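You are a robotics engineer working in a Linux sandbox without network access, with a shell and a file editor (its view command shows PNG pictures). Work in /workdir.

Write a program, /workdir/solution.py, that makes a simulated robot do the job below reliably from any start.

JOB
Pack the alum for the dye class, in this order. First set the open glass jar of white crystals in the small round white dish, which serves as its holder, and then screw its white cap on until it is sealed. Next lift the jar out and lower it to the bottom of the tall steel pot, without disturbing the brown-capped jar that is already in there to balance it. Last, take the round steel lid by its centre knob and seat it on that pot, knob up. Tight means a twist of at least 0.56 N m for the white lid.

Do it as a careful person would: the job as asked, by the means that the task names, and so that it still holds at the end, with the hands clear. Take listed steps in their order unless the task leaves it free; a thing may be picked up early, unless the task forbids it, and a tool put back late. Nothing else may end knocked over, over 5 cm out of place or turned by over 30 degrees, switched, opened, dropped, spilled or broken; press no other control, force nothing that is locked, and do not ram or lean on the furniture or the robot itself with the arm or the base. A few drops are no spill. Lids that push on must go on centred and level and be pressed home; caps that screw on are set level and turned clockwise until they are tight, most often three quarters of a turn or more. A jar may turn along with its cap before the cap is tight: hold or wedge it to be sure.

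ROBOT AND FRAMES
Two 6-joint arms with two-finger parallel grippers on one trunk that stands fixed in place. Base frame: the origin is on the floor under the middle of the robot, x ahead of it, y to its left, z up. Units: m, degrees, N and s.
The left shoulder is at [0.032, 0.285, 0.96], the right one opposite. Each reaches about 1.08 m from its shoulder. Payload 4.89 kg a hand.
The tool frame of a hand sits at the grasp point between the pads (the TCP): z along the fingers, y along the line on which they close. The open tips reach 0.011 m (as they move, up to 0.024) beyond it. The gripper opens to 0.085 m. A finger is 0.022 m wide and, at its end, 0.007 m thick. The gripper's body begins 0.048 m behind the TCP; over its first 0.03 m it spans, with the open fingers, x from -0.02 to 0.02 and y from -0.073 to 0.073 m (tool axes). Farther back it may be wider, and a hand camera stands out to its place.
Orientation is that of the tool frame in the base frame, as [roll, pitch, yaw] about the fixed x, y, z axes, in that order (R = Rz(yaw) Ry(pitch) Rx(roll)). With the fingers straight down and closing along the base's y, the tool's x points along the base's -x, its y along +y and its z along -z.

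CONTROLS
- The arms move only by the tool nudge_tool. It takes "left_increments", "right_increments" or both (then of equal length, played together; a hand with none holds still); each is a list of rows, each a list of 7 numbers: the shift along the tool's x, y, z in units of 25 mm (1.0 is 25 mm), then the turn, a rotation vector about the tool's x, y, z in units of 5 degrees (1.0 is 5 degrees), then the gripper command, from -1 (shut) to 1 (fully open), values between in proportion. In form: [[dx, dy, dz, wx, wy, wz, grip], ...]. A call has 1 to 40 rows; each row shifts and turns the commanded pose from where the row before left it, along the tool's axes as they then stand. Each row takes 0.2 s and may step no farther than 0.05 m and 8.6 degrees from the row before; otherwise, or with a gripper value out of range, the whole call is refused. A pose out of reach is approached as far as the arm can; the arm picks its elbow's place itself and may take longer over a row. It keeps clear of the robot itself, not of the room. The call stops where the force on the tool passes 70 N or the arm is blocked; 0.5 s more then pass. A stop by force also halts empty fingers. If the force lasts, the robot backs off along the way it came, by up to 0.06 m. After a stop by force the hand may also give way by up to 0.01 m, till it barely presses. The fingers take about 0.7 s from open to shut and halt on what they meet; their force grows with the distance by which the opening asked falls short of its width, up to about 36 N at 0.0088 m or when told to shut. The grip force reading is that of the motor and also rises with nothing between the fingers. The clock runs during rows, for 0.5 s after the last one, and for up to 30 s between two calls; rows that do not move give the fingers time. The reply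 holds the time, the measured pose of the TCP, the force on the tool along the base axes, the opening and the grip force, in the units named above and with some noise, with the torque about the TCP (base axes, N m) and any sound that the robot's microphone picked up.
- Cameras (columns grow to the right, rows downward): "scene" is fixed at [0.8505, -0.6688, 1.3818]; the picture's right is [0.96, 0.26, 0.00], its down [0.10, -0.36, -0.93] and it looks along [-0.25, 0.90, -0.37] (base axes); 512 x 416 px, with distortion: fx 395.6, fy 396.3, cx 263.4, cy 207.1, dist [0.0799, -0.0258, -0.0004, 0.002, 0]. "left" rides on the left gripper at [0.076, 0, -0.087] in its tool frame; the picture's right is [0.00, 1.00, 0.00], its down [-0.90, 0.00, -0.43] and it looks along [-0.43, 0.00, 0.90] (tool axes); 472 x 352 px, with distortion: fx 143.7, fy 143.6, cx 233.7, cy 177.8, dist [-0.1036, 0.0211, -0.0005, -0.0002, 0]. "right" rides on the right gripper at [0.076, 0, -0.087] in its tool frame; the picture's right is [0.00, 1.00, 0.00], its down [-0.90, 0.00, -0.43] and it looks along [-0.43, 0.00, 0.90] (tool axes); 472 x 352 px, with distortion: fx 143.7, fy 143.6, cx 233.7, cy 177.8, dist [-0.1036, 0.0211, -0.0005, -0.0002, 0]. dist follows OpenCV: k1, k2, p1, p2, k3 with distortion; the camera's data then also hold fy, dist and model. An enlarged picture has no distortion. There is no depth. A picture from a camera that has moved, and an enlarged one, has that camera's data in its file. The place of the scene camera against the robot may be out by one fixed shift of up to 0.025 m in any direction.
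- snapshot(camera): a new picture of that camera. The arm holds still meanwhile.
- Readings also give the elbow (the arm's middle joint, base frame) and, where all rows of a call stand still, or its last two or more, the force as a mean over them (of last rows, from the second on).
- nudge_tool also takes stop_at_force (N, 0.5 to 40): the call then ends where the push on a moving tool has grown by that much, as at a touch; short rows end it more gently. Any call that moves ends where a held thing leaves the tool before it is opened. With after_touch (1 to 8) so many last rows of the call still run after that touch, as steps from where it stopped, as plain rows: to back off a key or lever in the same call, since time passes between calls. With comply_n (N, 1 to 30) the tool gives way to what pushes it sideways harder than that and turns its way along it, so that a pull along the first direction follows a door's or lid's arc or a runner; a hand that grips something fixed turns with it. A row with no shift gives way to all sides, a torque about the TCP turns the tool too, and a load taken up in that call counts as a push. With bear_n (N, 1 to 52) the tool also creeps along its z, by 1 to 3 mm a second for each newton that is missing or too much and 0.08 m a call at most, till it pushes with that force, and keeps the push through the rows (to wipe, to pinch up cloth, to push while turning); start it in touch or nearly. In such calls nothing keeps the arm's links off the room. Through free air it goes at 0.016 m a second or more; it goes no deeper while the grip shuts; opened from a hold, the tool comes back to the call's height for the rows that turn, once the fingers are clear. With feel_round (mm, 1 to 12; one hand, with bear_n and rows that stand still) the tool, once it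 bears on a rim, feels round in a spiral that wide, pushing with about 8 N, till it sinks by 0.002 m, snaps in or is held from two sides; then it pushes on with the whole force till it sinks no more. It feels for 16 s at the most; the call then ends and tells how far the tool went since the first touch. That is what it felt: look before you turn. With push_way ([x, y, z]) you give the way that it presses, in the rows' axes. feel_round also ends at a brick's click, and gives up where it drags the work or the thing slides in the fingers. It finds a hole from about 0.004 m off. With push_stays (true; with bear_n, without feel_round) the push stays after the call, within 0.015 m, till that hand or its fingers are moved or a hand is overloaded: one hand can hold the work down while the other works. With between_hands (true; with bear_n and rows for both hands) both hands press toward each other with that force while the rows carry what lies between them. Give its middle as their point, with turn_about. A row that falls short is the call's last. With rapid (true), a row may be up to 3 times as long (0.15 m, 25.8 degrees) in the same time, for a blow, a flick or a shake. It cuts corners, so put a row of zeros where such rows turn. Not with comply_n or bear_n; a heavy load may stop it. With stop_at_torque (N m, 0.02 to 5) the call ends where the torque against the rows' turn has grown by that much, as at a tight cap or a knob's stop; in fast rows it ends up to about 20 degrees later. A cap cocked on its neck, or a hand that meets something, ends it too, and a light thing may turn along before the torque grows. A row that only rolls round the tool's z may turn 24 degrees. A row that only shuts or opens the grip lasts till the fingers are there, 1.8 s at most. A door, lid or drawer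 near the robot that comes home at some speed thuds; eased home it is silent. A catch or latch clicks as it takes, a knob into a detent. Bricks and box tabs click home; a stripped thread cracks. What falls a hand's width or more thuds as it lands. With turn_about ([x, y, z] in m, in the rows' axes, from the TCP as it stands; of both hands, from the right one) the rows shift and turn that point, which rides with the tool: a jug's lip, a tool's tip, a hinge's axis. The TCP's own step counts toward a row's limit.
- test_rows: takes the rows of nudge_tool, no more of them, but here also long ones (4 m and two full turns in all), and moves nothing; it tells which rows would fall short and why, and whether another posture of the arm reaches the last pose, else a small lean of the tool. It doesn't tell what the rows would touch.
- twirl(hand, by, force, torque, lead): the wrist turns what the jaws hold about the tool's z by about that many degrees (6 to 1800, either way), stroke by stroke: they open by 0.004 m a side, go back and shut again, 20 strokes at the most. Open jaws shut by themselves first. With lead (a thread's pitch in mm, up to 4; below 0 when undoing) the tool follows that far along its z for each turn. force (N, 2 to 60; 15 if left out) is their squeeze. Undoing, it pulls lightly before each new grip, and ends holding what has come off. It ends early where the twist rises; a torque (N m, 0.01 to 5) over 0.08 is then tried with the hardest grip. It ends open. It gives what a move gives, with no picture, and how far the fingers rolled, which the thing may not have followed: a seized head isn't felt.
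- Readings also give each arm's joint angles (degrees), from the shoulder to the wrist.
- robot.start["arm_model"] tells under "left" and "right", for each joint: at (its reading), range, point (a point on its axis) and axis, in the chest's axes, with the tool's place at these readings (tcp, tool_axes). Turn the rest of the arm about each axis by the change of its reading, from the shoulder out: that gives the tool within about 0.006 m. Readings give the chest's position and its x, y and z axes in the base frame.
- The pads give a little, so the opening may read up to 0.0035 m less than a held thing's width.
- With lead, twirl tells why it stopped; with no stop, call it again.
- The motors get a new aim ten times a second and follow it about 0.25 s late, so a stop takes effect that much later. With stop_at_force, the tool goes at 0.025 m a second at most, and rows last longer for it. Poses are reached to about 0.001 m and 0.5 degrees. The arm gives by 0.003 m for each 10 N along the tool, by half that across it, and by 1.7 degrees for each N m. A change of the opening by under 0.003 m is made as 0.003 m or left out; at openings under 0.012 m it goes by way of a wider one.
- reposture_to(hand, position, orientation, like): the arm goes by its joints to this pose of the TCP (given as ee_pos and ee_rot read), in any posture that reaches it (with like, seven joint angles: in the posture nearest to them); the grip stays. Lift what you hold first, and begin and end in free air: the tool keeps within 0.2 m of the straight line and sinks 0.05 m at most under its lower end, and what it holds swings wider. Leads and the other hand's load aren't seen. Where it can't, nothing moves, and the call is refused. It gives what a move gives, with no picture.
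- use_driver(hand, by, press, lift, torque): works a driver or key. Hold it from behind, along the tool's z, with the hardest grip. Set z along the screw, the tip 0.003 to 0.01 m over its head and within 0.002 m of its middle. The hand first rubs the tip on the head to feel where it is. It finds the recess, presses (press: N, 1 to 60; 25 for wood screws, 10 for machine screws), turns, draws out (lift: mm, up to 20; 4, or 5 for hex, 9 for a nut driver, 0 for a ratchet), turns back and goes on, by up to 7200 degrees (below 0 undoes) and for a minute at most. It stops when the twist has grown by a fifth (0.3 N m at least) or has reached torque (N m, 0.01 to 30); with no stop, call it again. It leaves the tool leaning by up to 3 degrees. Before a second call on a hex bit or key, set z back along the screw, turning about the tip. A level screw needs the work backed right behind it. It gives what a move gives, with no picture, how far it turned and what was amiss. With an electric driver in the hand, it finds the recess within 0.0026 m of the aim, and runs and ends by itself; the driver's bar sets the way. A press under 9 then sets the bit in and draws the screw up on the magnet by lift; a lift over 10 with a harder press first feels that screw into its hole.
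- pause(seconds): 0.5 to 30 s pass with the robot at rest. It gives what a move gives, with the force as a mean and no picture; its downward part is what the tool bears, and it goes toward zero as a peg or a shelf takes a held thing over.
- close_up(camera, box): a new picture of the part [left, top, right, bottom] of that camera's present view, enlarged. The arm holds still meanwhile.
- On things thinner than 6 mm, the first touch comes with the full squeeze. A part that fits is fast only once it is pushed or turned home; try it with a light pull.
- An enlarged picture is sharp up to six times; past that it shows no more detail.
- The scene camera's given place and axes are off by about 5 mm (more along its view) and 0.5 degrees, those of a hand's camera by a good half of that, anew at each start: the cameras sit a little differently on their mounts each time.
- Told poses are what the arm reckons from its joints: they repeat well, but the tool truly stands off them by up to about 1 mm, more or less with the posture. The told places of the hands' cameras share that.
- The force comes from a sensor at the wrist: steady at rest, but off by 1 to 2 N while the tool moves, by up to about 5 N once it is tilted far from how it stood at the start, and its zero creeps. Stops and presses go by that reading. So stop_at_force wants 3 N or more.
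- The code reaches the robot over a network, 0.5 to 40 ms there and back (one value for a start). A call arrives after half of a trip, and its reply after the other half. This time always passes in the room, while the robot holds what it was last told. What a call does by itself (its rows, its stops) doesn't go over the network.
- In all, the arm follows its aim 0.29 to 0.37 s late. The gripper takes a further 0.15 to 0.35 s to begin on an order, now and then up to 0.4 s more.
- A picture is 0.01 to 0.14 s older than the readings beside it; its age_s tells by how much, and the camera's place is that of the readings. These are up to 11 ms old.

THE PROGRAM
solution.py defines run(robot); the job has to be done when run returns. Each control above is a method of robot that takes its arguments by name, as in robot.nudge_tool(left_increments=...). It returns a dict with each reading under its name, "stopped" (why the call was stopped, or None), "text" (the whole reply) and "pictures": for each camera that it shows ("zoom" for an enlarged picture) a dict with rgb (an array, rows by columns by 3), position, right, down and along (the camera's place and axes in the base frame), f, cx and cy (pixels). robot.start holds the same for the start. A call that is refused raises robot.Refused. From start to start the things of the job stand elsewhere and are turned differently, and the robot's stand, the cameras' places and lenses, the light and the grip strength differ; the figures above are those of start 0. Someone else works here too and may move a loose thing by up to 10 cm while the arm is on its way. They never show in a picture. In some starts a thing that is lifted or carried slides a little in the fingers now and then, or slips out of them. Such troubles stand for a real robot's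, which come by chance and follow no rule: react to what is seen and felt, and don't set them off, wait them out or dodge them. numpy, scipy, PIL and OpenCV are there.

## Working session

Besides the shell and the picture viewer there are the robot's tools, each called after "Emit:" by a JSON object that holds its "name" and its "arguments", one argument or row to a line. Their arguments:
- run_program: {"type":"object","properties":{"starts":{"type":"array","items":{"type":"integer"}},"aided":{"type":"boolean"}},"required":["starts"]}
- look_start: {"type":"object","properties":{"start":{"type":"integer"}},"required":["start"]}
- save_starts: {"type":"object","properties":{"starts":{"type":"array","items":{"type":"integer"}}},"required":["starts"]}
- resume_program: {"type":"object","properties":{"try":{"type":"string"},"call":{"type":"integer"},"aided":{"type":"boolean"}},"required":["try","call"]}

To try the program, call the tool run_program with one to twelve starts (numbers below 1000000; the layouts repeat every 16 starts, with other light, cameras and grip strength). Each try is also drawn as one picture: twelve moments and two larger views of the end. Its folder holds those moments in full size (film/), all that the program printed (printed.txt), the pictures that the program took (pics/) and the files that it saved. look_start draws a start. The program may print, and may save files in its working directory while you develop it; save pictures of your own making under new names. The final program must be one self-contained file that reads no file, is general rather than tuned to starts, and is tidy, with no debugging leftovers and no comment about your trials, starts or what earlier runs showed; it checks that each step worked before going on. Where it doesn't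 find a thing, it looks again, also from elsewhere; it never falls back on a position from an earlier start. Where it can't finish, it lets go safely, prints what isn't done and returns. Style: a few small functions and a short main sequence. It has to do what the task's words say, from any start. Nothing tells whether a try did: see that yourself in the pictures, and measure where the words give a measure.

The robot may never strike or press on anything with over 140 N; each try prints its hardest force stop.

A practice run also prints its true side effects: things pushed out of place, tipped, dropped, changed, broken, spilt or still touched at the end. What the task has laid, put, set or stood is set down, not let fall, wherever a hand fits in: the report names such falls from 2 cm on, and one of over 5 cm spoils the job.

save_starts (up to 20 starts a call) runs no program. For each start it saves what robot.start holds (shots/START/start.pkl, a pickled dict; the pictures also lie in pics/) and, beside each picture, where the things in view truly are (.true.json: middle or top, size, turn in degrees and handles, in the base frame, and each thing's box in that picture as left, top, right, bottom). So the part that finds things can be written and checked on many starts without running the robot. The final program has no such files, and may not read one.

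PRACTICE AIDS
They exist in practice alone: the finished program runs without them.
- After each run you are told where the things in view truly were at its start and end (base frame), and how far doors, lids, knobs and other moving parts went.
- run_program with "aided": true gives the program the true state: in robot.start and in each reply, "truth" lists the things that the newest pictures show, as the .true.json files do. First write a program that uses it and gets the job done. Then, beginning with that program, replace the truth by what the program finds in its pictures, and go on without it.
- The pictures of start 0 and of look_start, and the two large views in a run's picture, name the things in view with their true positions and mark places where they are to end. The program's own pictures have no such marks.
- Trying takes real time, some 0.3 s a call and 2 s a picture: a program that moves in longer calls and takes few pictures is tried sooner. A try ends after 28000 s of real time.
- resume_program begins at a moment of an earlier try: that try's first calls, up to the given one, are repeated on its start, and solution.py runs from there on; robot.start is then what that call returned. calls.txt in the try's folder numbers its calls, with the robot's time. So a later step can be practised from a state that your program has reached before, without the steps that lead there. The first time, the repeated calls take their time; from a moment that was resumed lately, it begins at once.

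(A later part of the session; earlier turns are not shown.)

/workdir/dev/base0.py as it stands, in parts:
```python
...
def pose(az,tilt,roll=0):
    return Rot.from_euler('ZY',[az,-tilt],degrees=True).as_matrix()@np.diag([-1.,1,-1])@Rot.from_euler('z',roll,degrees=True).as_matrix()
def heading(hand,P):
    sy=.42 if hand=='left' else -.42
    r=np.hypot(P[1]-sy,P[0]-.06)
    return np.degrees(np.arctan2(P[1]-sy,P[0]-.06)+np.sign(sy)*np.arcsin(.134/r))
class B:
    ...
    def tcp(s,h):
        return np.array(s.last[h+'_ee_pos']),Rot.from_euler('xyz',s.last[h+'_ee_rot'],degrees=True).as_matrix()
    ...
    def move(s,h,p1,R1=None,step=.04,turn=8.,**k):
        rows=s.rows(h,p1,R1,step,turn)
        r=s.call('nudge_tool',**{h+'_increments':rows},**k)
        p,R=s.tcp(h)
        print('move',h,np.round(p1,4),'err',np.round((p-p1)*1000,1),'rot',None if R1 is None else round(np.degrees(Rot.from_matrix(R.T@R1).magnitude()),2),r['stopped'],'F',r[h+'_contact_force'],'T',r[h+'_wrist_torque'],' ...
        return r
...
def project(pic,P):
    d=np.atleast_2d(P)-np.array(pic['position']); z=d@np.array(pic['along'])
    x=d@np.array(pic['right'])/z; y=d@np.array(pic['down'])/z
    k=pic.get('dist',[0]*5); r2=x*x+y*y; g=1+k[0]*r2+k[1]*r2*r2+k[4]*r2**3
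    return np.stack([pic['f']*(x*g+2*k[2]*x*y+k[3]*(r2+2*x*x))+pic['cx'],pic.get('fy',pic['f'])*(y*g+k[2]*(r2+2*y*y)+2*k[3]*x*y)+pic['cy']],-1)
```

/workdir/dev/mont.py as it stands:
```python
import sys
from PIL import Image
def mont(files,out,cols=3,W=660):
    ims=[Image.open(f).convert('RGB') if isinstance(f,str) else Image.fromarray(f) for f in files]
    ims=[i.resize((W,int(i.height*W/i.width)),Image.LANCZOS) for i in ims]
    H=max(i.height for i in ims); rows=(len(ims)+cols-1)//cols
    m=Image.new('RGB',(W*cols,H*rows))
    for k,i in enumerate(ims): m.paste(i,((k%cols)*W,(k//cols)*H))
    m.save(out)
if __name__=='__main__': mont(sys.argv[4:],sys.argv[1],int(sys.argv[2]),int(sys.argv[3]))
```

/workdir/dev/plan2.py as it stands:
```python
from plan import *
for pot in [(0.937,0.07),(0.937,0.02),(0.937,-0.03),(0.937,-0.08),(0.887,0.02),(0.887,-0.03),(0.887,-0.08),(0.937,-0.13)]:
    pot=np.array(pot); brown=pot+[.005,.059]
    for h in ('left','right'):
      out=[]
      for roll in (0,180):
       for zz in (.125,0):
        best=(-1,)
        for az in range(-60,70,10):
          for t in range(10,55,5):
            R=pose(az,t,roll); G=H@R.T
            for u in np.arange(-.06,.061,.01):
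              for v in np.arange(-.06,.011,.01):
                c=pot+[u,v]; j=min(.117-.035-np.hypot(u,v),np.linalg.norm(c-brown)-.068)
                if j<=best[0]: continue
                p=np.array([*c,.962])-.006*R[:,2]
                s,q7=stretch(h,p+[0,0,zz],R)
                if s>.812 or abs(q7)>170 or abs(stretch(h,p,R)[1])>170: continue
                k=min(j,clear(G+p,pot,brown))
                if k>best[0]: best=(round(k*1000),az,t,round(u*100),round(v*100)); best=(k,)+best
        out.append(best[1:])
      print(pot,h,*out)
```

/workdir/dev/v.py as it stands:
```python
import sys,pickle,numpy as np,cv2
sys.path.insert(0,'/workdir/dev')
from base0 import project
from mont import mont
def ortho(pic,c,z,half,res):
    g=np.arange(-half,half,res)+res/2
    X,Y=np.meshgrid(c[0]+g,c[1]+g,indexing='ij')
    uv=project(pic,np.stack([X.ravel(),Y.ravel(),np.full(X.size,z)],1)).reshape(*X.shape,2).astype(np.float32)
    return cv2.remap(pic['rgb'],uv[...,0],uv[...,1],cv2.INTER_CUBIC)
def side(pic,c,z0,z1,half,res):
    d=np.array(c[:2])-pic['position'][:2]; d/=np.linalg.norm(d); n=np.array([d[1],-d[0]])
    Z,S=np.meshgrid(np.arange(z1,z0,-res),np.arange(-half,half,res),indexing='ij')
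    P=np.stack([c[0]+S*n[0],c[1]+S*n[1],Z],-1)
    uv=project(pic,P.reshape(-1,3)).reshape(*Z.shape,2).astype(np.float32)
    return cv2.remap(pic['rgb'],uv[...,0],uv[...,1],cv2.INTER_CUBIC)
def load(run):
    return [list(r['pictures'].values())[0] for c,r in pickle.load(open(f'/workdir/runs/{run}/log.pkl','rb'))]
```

```bash
cd /workdir
cat dev/base0.py > solution.py; cat >> solution.py <<'E'
import builtins
def print(*a): pass
def run(robot):
    b=B(robot); out=[]; T={}
    def note(r):
        for t in r['truth']: T[t['name']]=np.array(t.get('centre',t.get('top')))
    note(robot.start)
    def cam(h):
        p,R=b.tcp(h); s=robot.start; R0=Rot.from_euler('xyz',s[h+'_ee_rot'],degrees=True).as_matrix(); c=dict(s['pictures'][h])
        c['position']=p+R@R0.T@(c['position']-s[h+'_ee_pos'])
        for k in ('right','down','along'): c[k]=R@R0.T@c[k]
        return c
    def shot(tag,h,P=None,rad=0):
        if P is None: r=robot.snapshot(camera=h)
        else:
            a=np.linspace(0,6.28,24); uv=project(cam(h),np.array(P)+rad*np.c_[np.cos(a),np.sin(a),0*a])
            lo=np.maximum(uv.min(0),0); hi=np.minimum(uv.max(0),[471,351])
            r=robot.close_up(camera=h,box=[int(x) for x in (*lo,*hi)])
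        note(r); out.append((tag,h,list(r['pictures'].values())[0],b.tcp(h)))
    def view(h,P,back,up,tilt):
        az=heading(h,P); R=pose(az,tilt); c=np.array([P[0]-back*np.cos(np.radians(az)),P[1]-back*np.sin(np.radians(az)),up])
        b.move(h,c-R@np.array([.076,0,-.087]),R)
    b.move('left',[.5,.45,1.25],pose(0,0))
    b.move('right',[.66,-.1,1.2],pose(0,12))
    shot('survey','right'); shot('survey_r','right',[.68,-.24,.88],.2); shot('survey_l','right',[.68,.04,.88],.2)
    jar,dish,pot,lid,cap=[T[k] for k in ('alum jar','weighing dish','mordant pot','stock pot lid','white lid')]
    b.move('right',[*cap[:2],1.02],pose(0,0)); shot('cap','right',[*cap[:2],.875],.06)
    b.move('right',[*jar[:2],1.04],pose(0,0)); shot('jar','right',[*jar[:2],.94],.06)
    az=heading('right',dish)
    for z,roll in ((1.04,0),(1.04,120),(1.14,120),(1.14,0),(1.14,-120),(1.04,-120)):
        b.move('right',[*dish[:2],z],pose(az,0,roll)); shot('dish','right',[*dish[:2],.906],.065)
    b.move('right',[.6,-.15,1.2],pose(0,0))
    view('right',pot,.21,1.25,38); shot('pot','right'); shot('potz','right',[*pot[:2],1.051],.14)
    b.move('right',[.5,-.4,1.2],pose(0,0))
    b.move('left',[.68,.3,1.25],pose(0,20)); shot('lsurvey','left')
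    view('left',lid,.08,1.15,20); shot('lid','left',[*lid[:2],.865],.145); shot('knob','left',[*lid[:2],.915],.045)
    b.move('left',[.68,.3,1.25],pose(0,20))
    view('left',pot,.21,1.25,40); shot('potz','left',[*pot[:2],1.051],.14)
    pickle.dump((out,T),open('data.pkl','wb'))
E
```

```text
(no output)
```

Emit:
{"name": "run_program", "arguments": {
  "starts": [17,18,20,21,22,23,25,26,27,28,30,31],
  "aided": true
}}

```text
start 17: the program ran to its end; ended at 46 s after 34 calls; force stops 0; side effects: none; picture: runs/009_start17/film.png
truly, at the start (base frame, m): alum jar middle [0.644, -0.175, 0.909], turned 91.0 degrees; weighing dish top [0.669, -0.004, 0.868], turned -17.0 degrees; mordant pot middle [0.887, -0.13, 0.956], turned -91.0 degrees; stock pot lid middle [0.805, 0.261, 0.89], turned -58.0 degrees
truly, at the end (base frame, m): alum jar middle [0.644, -0.175, 0.909], turned 91.0 degrees; weighing dish top [0.669, -0.004, 0.868], turned -17.0 degrees; mordant pot middle [0.887, -0.13, 0.956], turned -91.0 degrees; stock pot lid middle [0.805, 0.261, 0.89], turned -58.0 degrees; brown lid middle [0.892, -0.071, 0.959], turned -91.0 degrees; oak gall jar middle [0.892, -0.071, 0.914], turned -91.0 degrees; woad dye bottle pump middle [1.106, -0.16, 1.065], slid to -0.0 (shut 0.0, open 0.013); weld dye bottle pump middle [1.106, 0.04, 1.065], slid to -0.0 (shut 0.0, open 0.013); white lid middle [0.67, -0.34, 0.867], turned -90.0 degrees; weighing dish middle [0.669, -0.004, 0.883], turned -17.0 degrees; nettle dye jar middle [1.154, -0.146, 1.405], turned -90.0 degrees; weld dye jar middle [1.169, -0.028, 1.405], turned -90.0 degrees; annatto dye jar middle [1.156, 0.075, 1.405], turned -90.0 degrees; copper dye jar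 middle [1.155, -0.257, 1.405], turned -90.0 degrees; kitchen scale middle [0.77, -0.5, 0.869], turned -90.0 degrees
truly, parts that move: kitchen scale tare button slides from 0 (shut) to 2 (open) mm: -0 at the start, -0 to -0 on the way, -0 at the end; dye bench third drawer slides from 0 (shut) to 340 (open) mm: 0 at the start, 0 to 0 on the way, 0 at the end; dye bench second drawer slides from 0 (shut) to 340 (open) mm: 0 at the start, 0 to 0 on the way, 0 at the end; weld dye bottle pump slides from 0 (shut) to 13 (open) mm: -0 at the start, -0 to -0 on the way, -0 at the end; woad dye bottle pump slides from 0 (shut) to 13 (open) mm: -0 at the start, -0 to -0 on the way, -0 at the end; right hot plate heat dial turns from 210 (shut) to 0 (open) degrees: 210 at the start, 210 to 210 on the way, 210 at the end; madder dye bottle pump slides from 0 (shut) to 13 (open) mm: -0 at the start, -0 to -0 on the way, -0 at the end

start 18: the program ran to its end; ended at 42 s after 34 calls; force stops 0; side effects: none; picture: runs/009_start18/film.png
truly, at the start (base frame, m): alum jar middle [0.596, -0.204, 0.909], turned -177.0 degrees; weighing dish top [0.618, -0.096, 0.868], turned 0.0 degrees; mordant pot middle [0.887, -0.13, 0.956], turned -91.0 degrees; stock pot lid middle [0.758, 0.259, 0.89], turned 31.0 degrees
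truly, at the end (base frame, m): alum jar middle [0.596, -0.204, 0.909], turned -177.0 degrees; weighing dish top [0.618, -0.096, 0.868], turned 0.0 degrees; mordant pot middle [0.887, -0.13, 0.956], turned -91.0 degrees; stock pot lid middle [0.758, 0.259, 0.89], turned 31.0 degrees; brown lid middle [0.892, -0.071, 0.959], turned -91.0 degrees; oak gall jar middle [0.892, -0.071, 0.914], turned -91.0 degrees; woad dye bottle pump middle [1.106, -0.16, 1.065], slid to -0.0 (shut 0.0, open 0.013); weld dye bottle pump middle [1.106, 0.04, 1.065], slid to -0.0 (shut 0.0, open 0.013); white lid middle [0.67, -0.34, 0.867], turned -90.0 degrees; nettle dye jar middle [1.154, -0.146, 1.405], turned -90.0 degrees; weighing dish middle [0.618, -0.096, 0.883], turned 0.0 degrees; weld dye jar middle [1.169, -0.028, 1.405], turned -90.0 degrees; annatto dye jar middle [1.156, 0.075, 1.405], turned -90.0 degrees; copper dye jar middle [1.155, -0.257, 1.405], turned -90.0 degrees; kitchen scale middle [0.77, -0.5, 0.869], turned -90.0 degrees
truly, parts that move: kitchen scale tare button slides from 0 (shut) to 2 (open) mm: -0 at the start, -0 to -0 on the way, -0 at the end; dye bench third drawer slides from 0 (shut) to 340 (open) mm: 0 at the start, 0 to 0 on the way, 0 at the end; dye bench second drawer slides from 0 (shut) to 340 (open) mm: 0 at the start, 0 to 0 on the way, 0 at the end; woad dye bottle pump slides from 0 (shut) to 13 (open) mm: -0 at the start, -0 to -0 on the way, -0 at the end; weld dye bottle pump slides from 0 (shut) to 13 (open) mm: -0 at the start, -0 to -0 on the way, -0 at the end; right hot plate heat dial turns from 210 (shut) to 0 (open) degrees: 210 at the start, 210 to 210 on the way, 210 at the end; madder dye bottle pump slides from 0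 (shut) to 13 (open) mm: -0 at the start, -0 to -0 on the way, -0 at the end

start 20: the program ran to its end; ended at 38 s after 34 calls; force stops 0; side effects: none; picture: runs/009_start20/film.png
truly, at the start (base frame, m): alum jar middle [0.742, -0.079, 0.909], turned -43.0 degrees; weighing dish top [0.75, 0.061, 0.868], turned -156.0 degrees; mordant pot middle [0.937, 0.02, 0.956], turned -91.0 degrees; stock pot lid middle [0.736, 0.437, 0.89], turned -3.0 degrees
truly, at the end (base frame, m): alum jar middle [0.742, -0.079, 0.909], turned -43.0 degrees; weighing dish top [0.75, 0.061, 0.868], turned -156.0 degrees; mordant pot middle [0.937, 0.02, 0.956], turned -91.0 degrees; stock pot lid middle [0.736, 0.437, 0.89], turned -3.0 degrees; brown lid middle [0.942, 0.079, 0.959], turned -91.0 degrees; oak gall jar middle [0.942, 0.079, 0.914], turned -91.0 degrees; woad dye bottle pump middle [1.156, -0.01, 1.065], slid to -0.0 (shut 0.0, open 0.013); weighing dish middle [0.75, 0.061, 0.883], turned -156.0 degrees; weld dye bottle pump middle [1.156, 0.19, 1.065], slid to -0.0 (shut 0.0, open 0.013); kitchen scale tare button middle [0.734, -0.405, 0.879], slid to -0.0 (shut 0.0, open 0.002); nettle dye jar middle [1.204, 0.004, 1.405], turned -90.0 degrees; weld dye jar middle [1.219, 0.122, 1.405], turned -90.0 degrees; copper dye jar middle [1.205, -0.107, 1.405], turned -90.0 degrees; white lid middle [0.72, -0.19, 0.867], turned -90.0 degrees
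truly, parts that move: kitchen scale tare button slides from 0 (shut) to 2 (open) mm: -0 at the start, -0 to -0 on the way, -0 at the end; dye bench third drawer slides from 0 (shut) to 340 (open) mm: 0 at the start, 0 to 0 on the way, 0 at the end; dye bench second drawer slides from 0 (shut) to 340 (open) mm: 0 at the start, 0 to 0 on the way, 0 at the end; woad dye bottle pump slides from 0 (shut) to 13 (open) mm: -0 at the start, -0 to -0 on the way, -0 at the end; weld dye bottle pump slides from 0 (shut) to 13 (open) mm: -0 at the start, -0 to -0 on the way, -0 at the end; small spray bottle trigger turns from 0 (shut) to 20 (open) degrees: -0 at the start, -0 to -0 on the way, -0 at the end; right hot plate heat dial turns from 210 (shut) to 0 (open) degrees: 210 at the start, 210 to 210 on the way, 210 at the end; madder dye bottle pump slides from 0 (shut) to 13 (open) mm: -0 at the start, -0 to -0 on the way, -0 at the end

start 21: the program ran to its end; ended at 42 s after 34 calls; force stops 0; side effects: none; picture: runs/009_start21/film.png
truly, at the start (base frame, m): alum jar middle [0.703, -0.151, 0.909], turned -58.0 degrees; weighing dish top [0.619, -0.041, 0.868], turned -90.0 degrees; mordant pot middle [0.887, -0.13, 0.956], turned -91.0 degrees; stock pot lid middle [0.802, 0.273, 0.89], turned -67.0 degrees
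truly, at the end (base frame, m): alum jar middle [0.703, -0.151, 0.909], turned -58.0 degrees; weighing dish top [0.619, -0.041, 0.868], turned -90.0 degrees; mordant pot middle [0.887, -0.13, 0.956], turned -91.0 degrees; stock pot lid middle [0.802, 0.273, 0.89], turned -67.0 degrees; brown lid middle [0.892, -0.071, 0.959], turned -91.0 degrees; oak gall jar middle [0.892, -0.071, 0.914], turned -91.0 degrees; woad dye bottle pump middle [1.106, -0.16, 1.065], slid to -0.0 (shut 0.0, open 0.013); weld dye bottle pump middle [1.106, 0.04, 1.065], slid to -0.0 (shut 0.0, open 0.013); white lid middle [0.67, -0.34, 0.867], turned -90.0 degrees; weighing dish middle [0.619, -0.041, 0.883], turned -90.0 degrees; weld dye jar middle [1.169, -0.028, 1.405], turned -90.0 degrees; annatto dye jar middle [1.156, 0.075, 1.405], turned -90.0 degrees; copper dye jar middle [1.155, -0.257, 1.405], turned -90.0 degrees; kitchen scale middle [0.77, -0.5, 0.869], turned -90.0 degrees
truly, parts that move: kitchen scale tare button slides from 0 (shut) to 2 (open) mm: -0 at the start, -0 to -0 on the way, -0 at the end; dye bench third drawer slides from 0 (shut) to 340 (open) mm: 0 at the start, 0 to 0 on the way, 0 at the end; dye bench second drawer slides from 0 (shut) to 340 (open) mm: 0 at the start, 0 to 0 on the way, 0 at the end; woad dye bottle pump slides from 0 (shut) to 13 (open) mm: -0 at the start, -0 to -0 on the way, -0 at the end; weld dye bottle pump slides from 0 (shut) to 13 (open) mm: -0 at the start, -0 to -0 on the way, -0 at the end; right hot plate heat dial turns from 210 (shut) to 0 (open) degrees: 210 at the start, 210 to 210 on the way, 210 at the end; madder dye bottle pump slides from 0 (shut) to 13 (open) mm: -0 at the start, -0 to -0 on the way, -0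 at the end

start 22: the program ran to its end; ended at 44 s after 34 calls; force stops 0; side effects: none; picture: runs/009_start22/film.png
truly, at the start (base frame, m): alum jar middle [0.672, -0.163, 0.909], turned 99.0 degrees; weighing dish top [0.737, -0.043, 0.868], turned 65.0 degrees; mordant pot middle [0.937, -0.08, 0.956], turned -91.0 degrees; stock pot lid middle [0.869, 0.27, 0.89], turned -61.0 degrees
truly, at the end (base frame, m): alum jar middle [0.672, -0.163, 0.909], turned 99.0 degrees; weighing dish top [0.737, -0.043, 0.868], turned 65.0 degrees; mordant pot middle [0.937, -0.08, 0.956], turned -91.0 degrees; stock pot lid middle [0.869, 0.27, 0.89], turned -61.0 degrees; brown lid middle [0.942, -0.021, 0.959], turned -91.0 degrees; oak gall jar middle [0.942, -0.021, 0.914], turned -91.0 degrees; woad dye bottle pump middle [1.156, -0.11, 1.065], slid to -0.0 (shut 0.0, open 0.013); weighing dish middle [0.737, -0.043, 0.883], turned 65.0 degrees; weld dye bottle pump middle [1.156, 0.09, 1.065], slid to -0.0 (shut 0.0, open 0.013); nettle dye jar middle [1.204, -0.096, 1.405], turned -90.0 degrees; white lid middle [0.72, -0.29, 0.867], turned -90.0 degrees; weld dye jar middle [1.219, 0.022, 1.405], turned -90.0 degrees; copper dye jar middle [1.205, -0.207, 1.405], turned -90.0 degrees
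truly, parts that move: kitchen scale tare button slides from 0 (shut) to 2 (open) mm: -0 at the start, -0 to -0 on the way, -0 at the end; dye bench third drawer slides from 0 (shut) to 340 (open) mm: 0 at the start, 0 to 0 on the way, 0 at the end; dye bench second drawer slides from 0 (shut) to 340 (open) mm: 0 at the start, 0 to 0 on the way, 0 at the end; woad dye bottle pump slides from 0 (shut) to 13 (open) mm: -0 at the start, -0 to -0 on the way, -0 at the end; weld dye bottle pump slides from 0 (shut) to 13 (open) mm: -0 at the start, -0 to -0 on the way, -0 at the end; madder dye bottle pump slides from 0 (shut) to 13 (open) mm: -0 at the start, -0 to -0 on the way, -0 at the end; right hot plate heat dial turns from 210 (shut) to 0 (open) degrees: 210 at the start, 210 to 210 on the way, 210 at the end

start 23: the program ran to its end; ended at 42 s after 34 calls; force stops 0; side effects: none; picture: runs/009_start23/film.png
truly, at the start (base frame, m): alum jar middle [0.605, -0.031, 0.909], turned 93.0 degrees; weighing dish top [0.634, 0.079, 0.868], turned 99.0 degrees; mordant pot middle [0.887, -0.03, 0.956], turned -91.0 degrees; stock pot lid middle [0.857, 0.344, 0.89], turned -21.0 degrees
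truly, at the end (base frame, m): alum jar middle [0.605, -0.031, 0.909], turned 93.0 degrees; weighing dish top [0.634, 0.079, 0.868], turned 99.0 degrees; mordant pot middle [0.887, -0.03, 0.956], turned -91.0 degrees; stock pot lid middle [0.857, 0.344, 0.89], turned -21.0 degrees; brown lid middle [0.892, 0.029, 0.959], turned -91.0 degrees; oak gall jar middle [0.892, 0.029, 0.914], turned -91.0 degrees; woad dye bottle pump middle [1.106, -0.06, 1.065], slid to -0.0 (shut 0.0, open 0.013); weld dye bottle pump middle [1.106, 0.14, 1.065], slid to -0.0 (shut 0.0, open 0.013); weighing dish middle [0.634, 0.079, 0.883], turned 99.0 degrees; nettle dye jar middle [1.154, -0.046, 1.405], turned -90.0 degrees; white lid middle [0.67, -0.24, 0.867], turned -90.0 degrees; weld dye jar middle [1.169, 0.072, 1.405], turned -90.0 degrees; kitchen scale middle [0.77, -0.4, 0.869], turned -90.0 degrees; copper dye jar middle [1.155, -0.157, 1.405], turned -90.0 degrees; annatto dye jar middle [1.156, 0.175, 1.405], turned -90.0 degrees
truly, parts that move: kitchen scale tare button slides from 0 (shut) to 2 (open) mm: -0 at the start, -0 to -0 on the way, -0 at the end; dye bench third drawer slides from 0 (shut) to 340 (open) mm: 0 at the start, 0 to 0 on the way, 0 at the end; dye bench second drawer slides from 0 (shut) to 340 (open) mm: 0 at the start, 0 to 0 on the way, 0 at the end; woad dye bottle pump slides from 0 (shut) to 13 (open) mm: -0 at the start, -0 to -0 on the way, -0 at the end; weld dye bottle pump slides from 0 (shut) to 13 (open) mm: -0 at the start, -0 to -0 on the way, -0 at the end; small spray bottle trigger turns from 0 (shut) to 20 (open) degrees: -0 at the start, -0 to -0 on the way, -0 at the end; madder dye bottle pump slides from 0 (shut) to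 13 (open) mm: -0 at the start, -0 to -0 on the way, -0 at the end; right hot plate heat dial turns from 210 (shut) to 0 (open) degrees: 210 at the start, 210 to 210 on the way, 210 at the end

start 25: the program ran to its end; ended at 43 s after 34 calls; force stops 0; side effects: none; picture: runs/009_start25/film.png
truly, at the start (base frame, m): alum jar middle [0.714, -0.174, 0.909], turned -14.0 degrees; weighing dish top [0.61, -0.046, 0.868], turned 102.0 degrees; mordant pot middle [0.887, -0.13, 0.956], turned -91.0 degrees; stock pot lid middle [0.796, 0.22, 0.89], turned -127.0 degrees
truly, at the end (base frame, m): alum jar middle [0.714, -0.174, 0.909], turned -14.0 degrees; weighing dish top [0.61, -0.046, 0.868], turned 102.0 degrees; mordant pot middle [0.887, -0.13, 0.956], turned -91.0 degrees; stock pot lid middle [0.796, 0.22, 0.89], turned -127.0 degrees; brown lid middle [0.892, -0.071, 0.959], turned -91.0 degrees; oak gall jar middle [0.892, -0.071, 0.914], turned -91.0 degrees; woad dye bottle pump middle [1.106, -0.16, 1.065], slid to -0.0 (shut 0.0, open 0.013); white lid middle [0.67, -0.34, 0.867], turned -90.0 degrees; weld dye bottle pump middle [1.106, 0.04, 1.065], slid to -0.0 (shut 0.0, open 0.013); weighing dish middle [0.61, -0.046, 0.883], turned 102.0 degrees; weld dye jar middle [1.169, -0.028, 1.405], turned -90.0 degrees; annatto dye jar middle [1.156, 0.075, 1.405], turned -90.0 degrees; copper dye jar middle [1.155, -0.257, 1.405], turned -90.0 degrees; kitchen scale middle [0.77, -0.5, 0.869], turned -90.0 degrees
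truly, parts that move: kitchen scale tare button slides from 0 (shut) to 2 (open) mm: -0 at the start, -0 to -0 on the way, -0 at the end; dye bench third drawer slides from 0 (shut) to 340 (open) mm: 0 at the start, 0 to 0 on the way, 0 at the end; dye bench second drawer slides from 0 (shut) to 340 (open) mm: 0 at the start, 0 to 0 on the way, 0 at the end; woad dye bottle pump slides from 0 (shut) to 13 (open) mm: -0 at the start, -0 to -0 on the way, -0 at the end; weld dye bottle pump slides from 0 (shut) to 13 (open) mm: -0 at the start, -0 to -0 on the way, -0 at the end; right hot plate heat dial turns from 210 (shut) to 0 (open) degrees: 210 at the start, 210 to 210 on the way, 210 at the end; madder dye bottle pump slides from 0 (shut) to 13 (open) mm: -0 at the start, -0 to -0 on the way, -0 at the end

start 26: the program ran to its end; ended at 41 s after 34 calls; force stops 0; side effects: none; picture: runs/009_start26/film.png
truly, at the start (base frame, m): alum jar middle [0.624, -0.074, 0.909], turned -110.0 degrees; weighing dish top [0.618, 0.045, 0.868], turned -154.0 degrees; mordant pot middle [0.887, 0.02, 0.956], turned -91.0 degrees; stock pot lid middle [0.818, 0.418, 0.89], turned -176.0 degrees
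truly, at the end (base frame, m): alum jar middle [0.624, -0.074, 0.909], turned -110.0 degrees; weighing dish top [0.618, 0.045, 0.868], turned -154.0 degrees; mordant pot middle [0.887, 0.02, 0.956], turned -91.0 degrees; stock pot lid middle [0.818, 0.418, 0.89], turned -176.0 degrees; brown lid middle [0.892, 0.079, 0.959], turned -91.0 degrees; oak gall jar middle [0.892, 0.079, 0.914], turned -91.0 degrees; woad dye bottle pump middle [1.106, -0.01, 1.065], slid to -0.0 (shut 0.0, open 0.013); kitchen scale tare button middle [0.684, -0.405, 0.879], slid to -0.0 (shut 0.0, open 0.002); weld dye bottle pump middle [1.106, 0.19, 1.065], slid to -0.0 (shut 0.0, open 0.013); weighing dish middle [0.618, 0.045, 0.883], turned -154.0 degrees; nettle dye jar middle [1.154, 0.004, 1.405], turned -90.0 degrees; weld dye jar middle [1.169, 0.122, 1.405], turned -90.0 degrees; white lid middle [0.67, -0.19, 0.867], turned -90.0 degrees; copper dye jar middle [1.155, -0.107, 1.405], turned -90.0 degrees; kitchen scale middle [0.77, -0.35, 0.869], turned -90.0 degrees; sponge middle [0.7, -0.61, 0.876]
truly, parts that move: kitchen scale tare button slides from 0 (shut) to 2 (open) mm: -0 at the start, -0 to -0 on the way, -0 at the end; dye bench third drawer slides from 0 (shut) to 340 (open) mm: 0 at the start, 0 to 0 on the way, 0 at the end; dye bench second drawer slides from 0 (shut) to 340 (open) mm: 0 at the start, 0 to 0 on the way, 0 at the end; woad dye bottle pump slides from 0 (shut) to 13 (open) mm: -0 at the start, -0 to -0 on the way, -0 at the end; weld dye bottle pump slides from 0 (shut) to 13 (open) mm: -0 at the start, -0 to -0 on the way, -0 at the end; small spray bottle trigger turns from 0 (shut) to 20 (open) degrees: -0 at the start, -0 to -0 on the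 way, -0 at the end; madder dye bottle pump slides from 0 (shut) to 13 (open) mm: -0 at the start, -0 to -0 on the way, -0 at the end; right hot plate heat dial turns from 210 (shut) to 0 (open) degrees: 210 at the start, 210 to 210 on the way, 210 at the end

start 27: the program ran to its end; ended at 39 s after 34 calls; force stops 0; side effects: none; picture: runs/009_start27/film.png
truly, at the start (base frame, m): alum jar middle [0.676, -0.074, 0.909], turned 69.0 degrees; weighing dish top [0.688, 0.132, 0.868], turned 13.0 degrees; mordant pot middle [0.937, 0.02, 0.956], turned -91.0 degrees; stock pot lid middle [0.811, 0.397, 0.89], turned 43.0 degrees
truly, at the end (base frame, m): alum jar middle [0.676, -0.074, 0.909], turned 69.0 degrees; weighing dish top [0.688, 0.132, 0.868], turned 13.0 degrees; mordant pot middle [0.937, 0.02, 0.956], turned -91.0 degrees; stock pot lid middle [0.811, 0.397, 0.89], turned 43.0 degrees; brown lid middle [0.942, 0.079, 0.959], turned -91.0 degrees; oak gall jar middle [0.942, 0.079, 0.914], turned -91.0 degrees; woad dye bottle pump middle [1.156, -0.01, 1.065], slid to -0.0 (shut 0.0, open 0.013); weld dye bottle pump middle [1.156, 0.19, 1.065], slid to -0.0 (shut 0.0, open 0.013); kitchen scale tare button middle [0.734, -0.405, 0.879], slid to -0.0 (shut 0.0, open 0.002); weighing dish middle [0.688, 0.132, 0.883], turned 13.0 degrees; nettle dye jar middle [1.204, 0.004, 1.405], turned -90.0 degrees; copper dye jar middle [1.205, -0.107, 1.405], turned -90.0 degrees; white lid middle [0.72, -0.19, 0.867], turned -90.0 degrees
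truly, parts that move: kitchen scale tare button slides from 0 (shut) to 2 (open) mm: -0 at the start, -0 to -0 on the way, -0 at the end; dye bench third drawer slides from 0 (shut) to 340 (open) mm: 0 at the start, 0 to 0 on the way, 0 at the end; dye bench second drawer slides from 0 (shut) to 340 (open) mm: 0 at the start, 0 to 0 on the way, 0 at the end; woad dye bottle pump slides from 0 (shut) to 13 (open) mm: -0 at the start, -0 to -0 on the way, -0 at the end; weld dye bottle pump slides from 0 (shut) to 13 (open) mm: -0 at the start, -0 to -0 on the way, -0 at the end; small spray bottle trigger turns from 0 (shut) to 20 (open) degrees: -0 at the start, -0 to -0 on the way, -0 at the end; madder dye bottle pump slides from 0 (shut) to 13 (open) mm: -0 at the start, -0 to -0 on the way, -0 at the end; right hot plate heat dial turns from 210 (shut) to 0 (open) degrees: 210 at the start, 210 to 210 on the way, 210 at the end

start 28: the program ran to its end; ended at 45 s after 34 calls; force stops 0; side effects: none; picture: runs/009_start28/film.png
truly, at the start (base frame, m): alum jar middle [0.631, -0.255, 0.909], turned 101.0 degrees; weighing dish top [0.63, -0.092, 0.868], turned 124.0 degrees; mordant pot middle [0.887, -0.13, 0.956], turned -91.0 degrees; stock pot lid middle [0.821, 0.226, 0.89], turned -94.0 degrees
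truly, at the end (base frame, m): alum jar middle [0.631, -0.255, 0.909], turned 101.0 degrees; weighing dish top [0.63, -0.092, 0.868], turned 124.0 degrees; mordant pot middle [0.887, -0.13, 0.956], turned -91.0 degrees; stock pot lid middle [0.821, 0.226, 0.89], turned -94.0 degrees; brown lid middle [0.892, -0.071, 0.959], turned -91.0 degrees; oak gall jar middle [0.892, -0.071, 0.914], turned -91.0 degrees; woad dye bottle pump middle [1.106, -0.16, 1.065], slid to -0.0 (shut 0.0, open 0.013); weld dye bottle pump middle [1.106, 0.04, 1.065], slid to -0.0 (shut 0.0, open 0.013); white lid middle [0.67, -0.34, 0.867], turned -90.0 degrees; weighing dish middle [0.63, -0.092, 0.883], turned 124.0 degrees; nettle dye jar middle [1.154, -0.146, 1.405], turned -90.0 degrees; weld dye jar middle [1.169, -0.028, 1.405], turned -90.0 degrees; copper dye jar middle [1.155, -0.257, 1.405], turned -90.0 degrees; kitchen scale middle [0.77, -0.5, 0.869], turned -90.0 degrees
truly, parts that move: kitchen scale tare button slides from 0 (shut) to 2 (open) mm: -0 at the start, -0 to -0 on the way, -0 at the end; dye bench third drawer slides from 0 (shut) to 340 (open) mm: 0 at the start, 0 to 0 on the way, 0 at the end; dye bench second drawer slides from 0 (shut) to 340 (open) mm: 0 at the start, 0 to 0 on the way, 0 at the end; woad dye bottle pump slides from 0 (shut) to 13 (open) mm: -0 at the start, -0 to -0 on the way, -0 at the end; weld dye bottle pump slides from 0 (shut) to 13 (open) mm: -0 at the start, -0 to -0 on the way, -0 at the end; right hot plate heat dial turns from 210 (shut) to 0 (open) degrees: 210 at the start, 210 to 210 on the way, 210 at the end; madder dye bottle pump slides from 0 (shut) to 13 (open) mm: -0 at the start, -0 to -0 on the way, -0 at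 the end

start 30: the program ran to its end; ended at 38 s after 34 calls; force stops 0; side effects: none; picture: runs/009_start30/film.png
truly, at the start (base frame, m): alum jar middle [0.708, -0.042, 0.909], turned -70.0 degrees; weighing dish top [0.65, 0.163, 0.868], turned 137.0 degrees; mordant pot middle [0.887, 0.07, 0.956], turned -91.0 degrees; stock pot lid middle [0.833, 0.451, 0.89], turned 33.0 degrees
truly, at the end (base frame, m): alum jar middle [0.708, -0.042, 0.909], turned -70.0 degrees; weighing dish top [0.65, 0.163, 0.868], turned 137.0 degrees; mordant pot middle [0.887, 0.07, 0.956], turned -91.0 degrees; stock pot lid middle [0.833, 0.451, 0.89], turned 33.0 degrees; brown lid middle [0.892, 0.129, 0.959], turned -91.0 degrees; oak gall jar middle [0.892, 0.129, 0.914], turned -91.0 degrees; woad dye bottle pump middle [1.106, 0.04, 1.065], slid to -0.0 (shut 0.0, open 0.013); kitchen scale tare button middle [0.684, -0.355, 0.879], slid to -0.0 (shut 0.0, open 0.002); weld dye bottle pump middle [1.106, 0.24, 1.065], slid to -0.0 (shut 0.0, open 0.013); weighing dish middle [0.65, 0.163, 0.883], turned 137.0 degrees; nettle dye jar middle [1.154, 0.054, 1.405], turned -90.0 degrees; sponge middle [0.7, -0.56, 0.876]; weld dye jar middle [1.169, 0.172, 1.405], turned -90.0 degrees; copper dye jar middle [1.155, -0.057, 1.405], turned -90.0 degrees; kitchen scale middle [0.77, -0.3, 0.869], turned -90.0 degrees; annatto dye jar middle [1.156, 0.276, 1.405], turned -90.0 degrees
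truly, parts that move: kitchen scale tare button slides from 0 (shut) to 2 (open) mm: -0 at the start, -0 to -0 on the way, -0 at the end; dye bench third drawer slides from 0 (shut) to 340 (open) mm: 0 at the start, 0 to 0 on the way, 0 at the end; dye bench second drawer slides from 0 (shut) to 340 (open) mm: 0 at the start, 0 to 0 on the way, 0 at the end; woad dye bottle pump slides from 0 (shut) to 13 (open) mm: -0 at the start, -0 to -0 on the way, -0 at the end; small spray bottle trigger turns from 0 (shut) to 20 (open) degrees: -0 at the start, -0 to -0 on the way, -0 at the end; weld dye bottle pump slides from 0 (shut) to 13 (open) mm: -0 at the start, -0 to -0 on the way, -0 at the end; madder dye bottle pump slides from 0 (shut) to 13 (open) mm: -0 at the start, -0 to -0 on the way, -0 at the end; right hot plate heat dial turns from 210 (shut) to 0 (open) degrees: 210 at the start, 210 to 210 on the way, 210 at the end

start 31: the program ran to its end; ended at 42 s after 34 calls; force stops 0; side effects: none; picture: runs/009_start31/film.png
truly, at the start (base frame, m): alum jar middle [0.753, -0.181, 0.909], turned 142.0 degrees; weighing dish top [0.724, -0.048, 0.868], turned 90.0 degrees; mordant pot middle [0.937, -0.08, 0.956], turned -91.0 degrees; stock pot lid middle [0.788, 0.244, 0.89], turned 9.0 degrees
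truly, at the end (base frame, m): alum jar middle [0.753, -0.181, 0.909], turned 142.0 degrees; weighing dish top [0.724, -0.048, 0.868], turned 90.0 degrees; mordant pot middle [0.937, -0.08, 0.956], turned -91.0 degrees; stock pot lid middle [0.788, 0.244, 0.89], turned 9.0 degrees; brown lid middle [0.942, -0.021, 0.959], turned -91.0 degrees; oak gall jar middle [0.942, -0.021, 0.914], turned -91.0 degrees; woad dye bottle pump middle [1.156, -0.11, 1.065], slid to -0.0 (shut 0.0, open 0.013); weld dye bottle pump middle [1.156, 0.09, 1.065], slid to -0.0 (shut 0.0, open 0.013); weighing dish middle [0.724, -0.048, 0.883], turned 90.0 degrees; nettle dye jar middle [1.204, -0.096, 1.405], turned -90.0 degrees; white lid middle [0.72, -0.29, 0.867], turned -90.0 degrees; weld dye jar middle [1.219, 0.022, 1.405], turned -90.0 degrees; annatto dye jar middle [1.206, 0.126, 1.405], turned -90.0 degrees
truly, parts that move: kitchen scale tare button slides from 0 (shut) to 2 (open) mm: -0 at the start, -0 to -0 on the way, -0 at the end; dye bench third drawer slides from 0 (shut) to 340 (open) mm: 0 at the start, 0 to 0 on the way, 0 at the end; dye bench second drawer slides from 0 (shut) to 340 (open) mm: 0 at the start, 0 to 0 on the way, 0 at the end; woad dye bottle pump slides from 0 (shut) to 13 (open) mm: -0 at the start, -0 to -0 on the way, -0 at the end; weld dye bottle pump slides from 0 (shut) to 13 (open) mm: -0 at the start, -0 to -0 on the way, -0 at the end; madder dye bottle pump slides from 0 (shut) to 13 (open) mm: -0 at the start, -0 to -0 on the way, -0 at the end; right hot plate heat dial turns from 210 (shut) to 0 (open) degrees: 210 at the start, 210 to 210 on the way, 210 at the end
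```

```bash
cd /workdir
cd dev; cat >> v.py <<'E'
import glob
def data():
    return {int(f.split('start')[1].split('/')[0]):pickle.load(open(f,'rb')) for f in sorted(glob.glob('/workdir/runs/009_*/data.pkl'))}
E
python3 -c "
from v import *
D=data(); ims=[]
for s in (17,20,22,27,30,31):
    o,T=D[s]
    for i in (2,4,12,14,15,16): ims.append(o[i][2]['rgb'])
mont(ims,'../pics/a.png',6,330)"
```

```text
(no output)
```

View /workdir/pics/a.png

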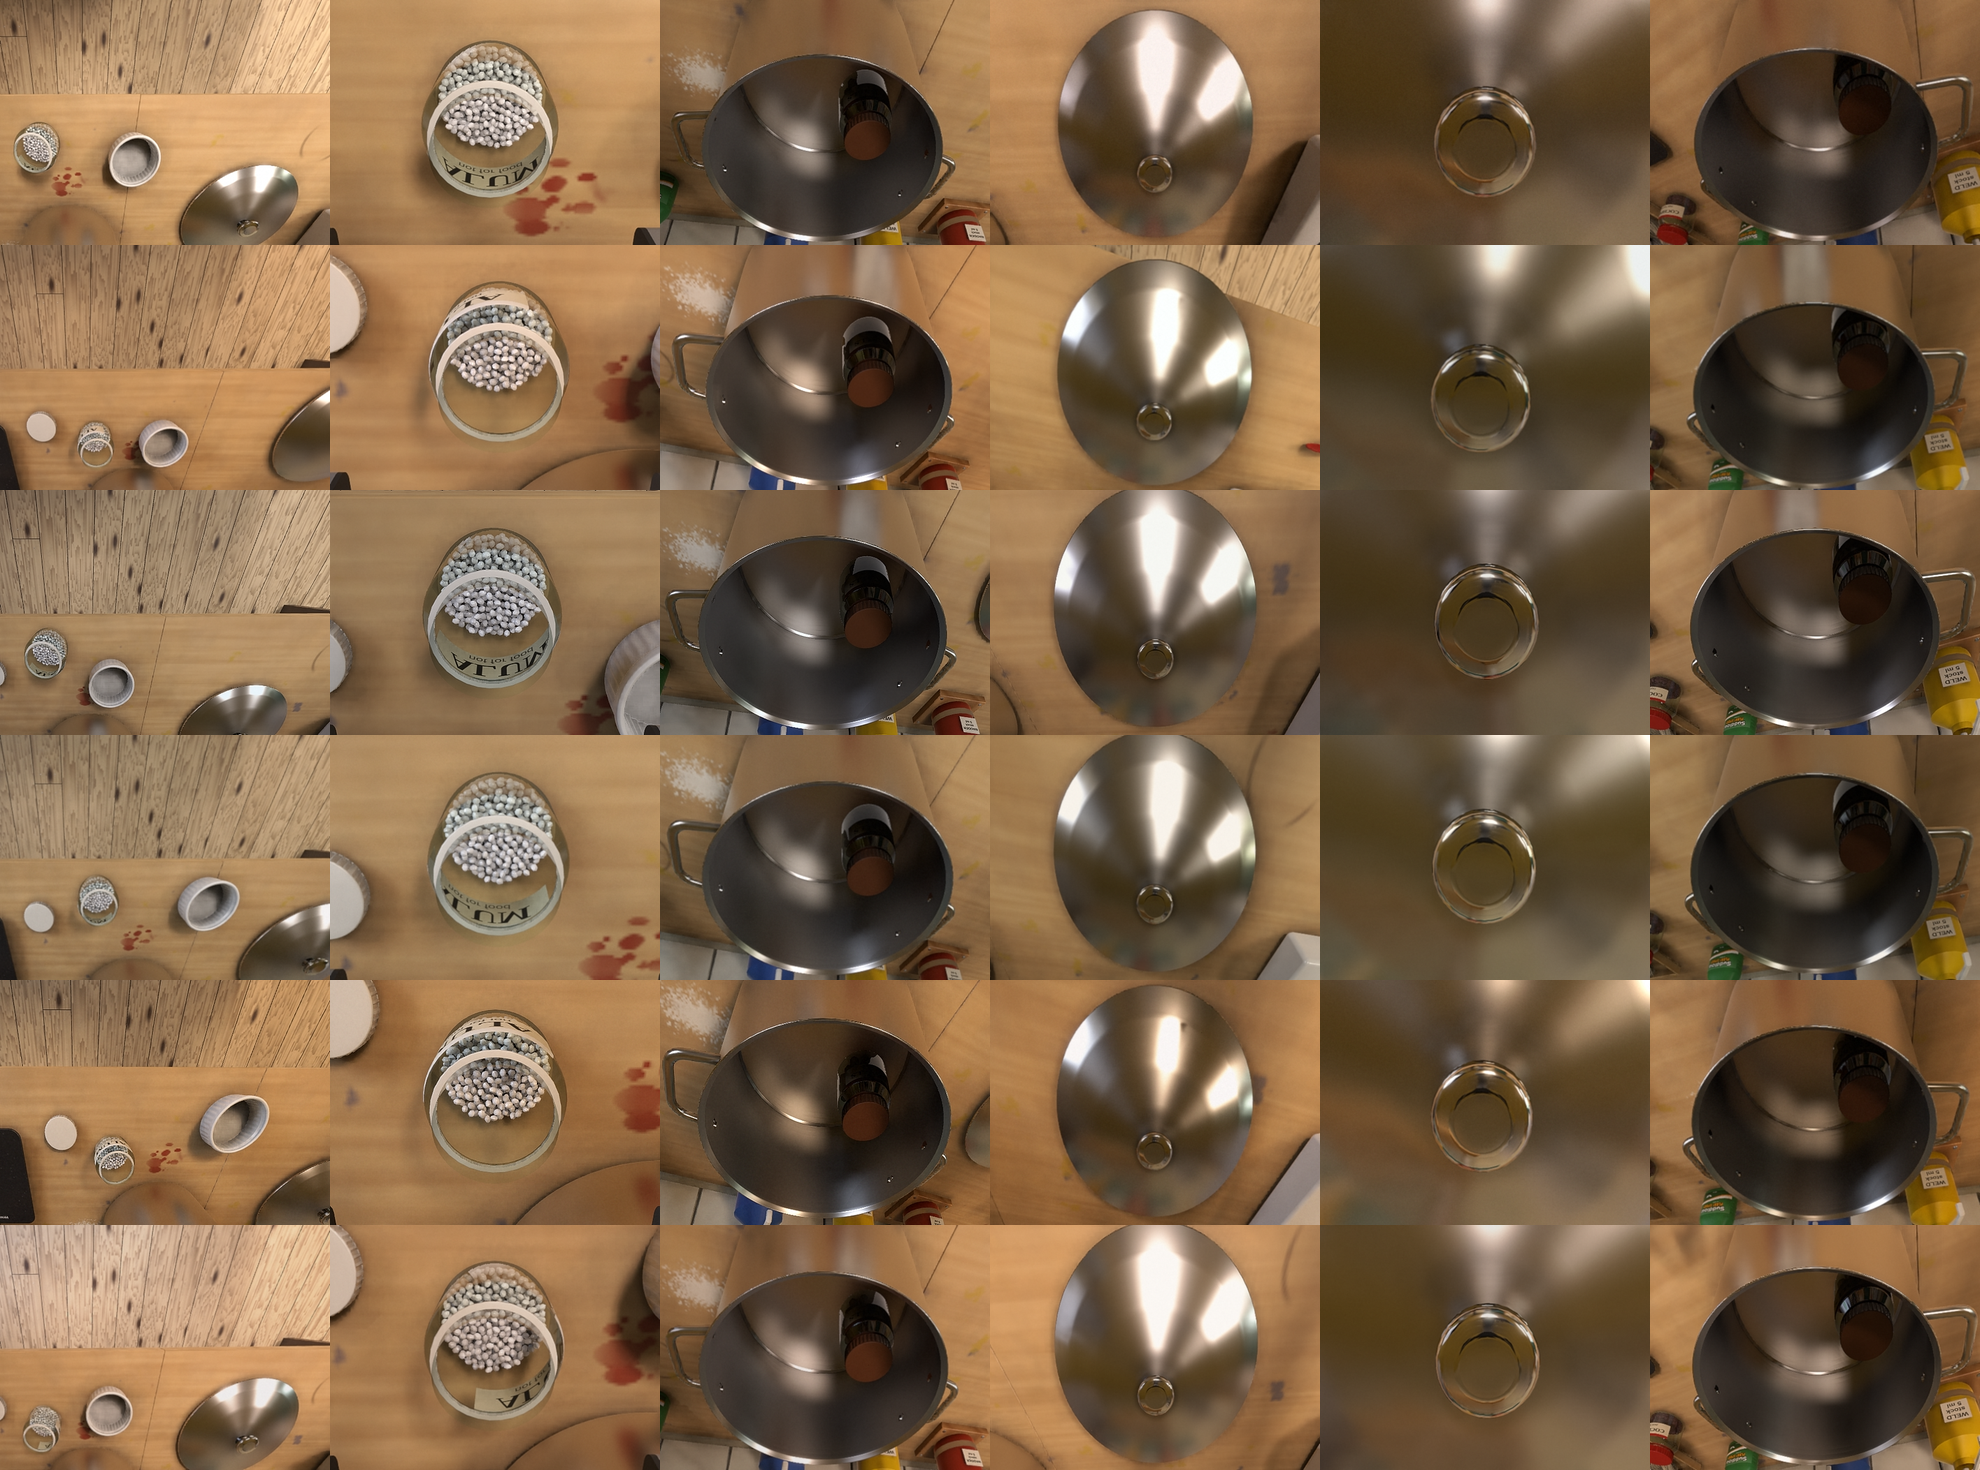

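```bash
cd /workdir/dev; cat > p1.py <<'E'
from v import *
D=data(); ims=[]
for s in (17,27):
    o,T=D[s]
    for i,name,z,half in ((3,'white lid',.875,.05),(4,'alum jar',.9425,.05),(5,'weighing dish',.905,.06),(12,'mordant pot',1.051,.14),(12,'brown lid',.967,.05),(14,'stock pot lid',.866,.14),(15,'stock pot lid',.915,.035)):
        im=ortho(o[i][2],T[name],z,half,half/140)
        ims.append(im)
    for im in ims[-7:]:
        f=np.log(cv2.GaussianBlur(im.astype(np.float32),(0,0),1)+8); w=f[...,2]-f[...,0]
        ims.append(cv2.cvtColor(np.clip(200+w*200,0,255).astype(np.uint8),cv2.COLOR_GRAY2RGB))
mont(ims,'../pics/a.png',7,280)
E
python3 p1.py
```

```text
(no output)
```

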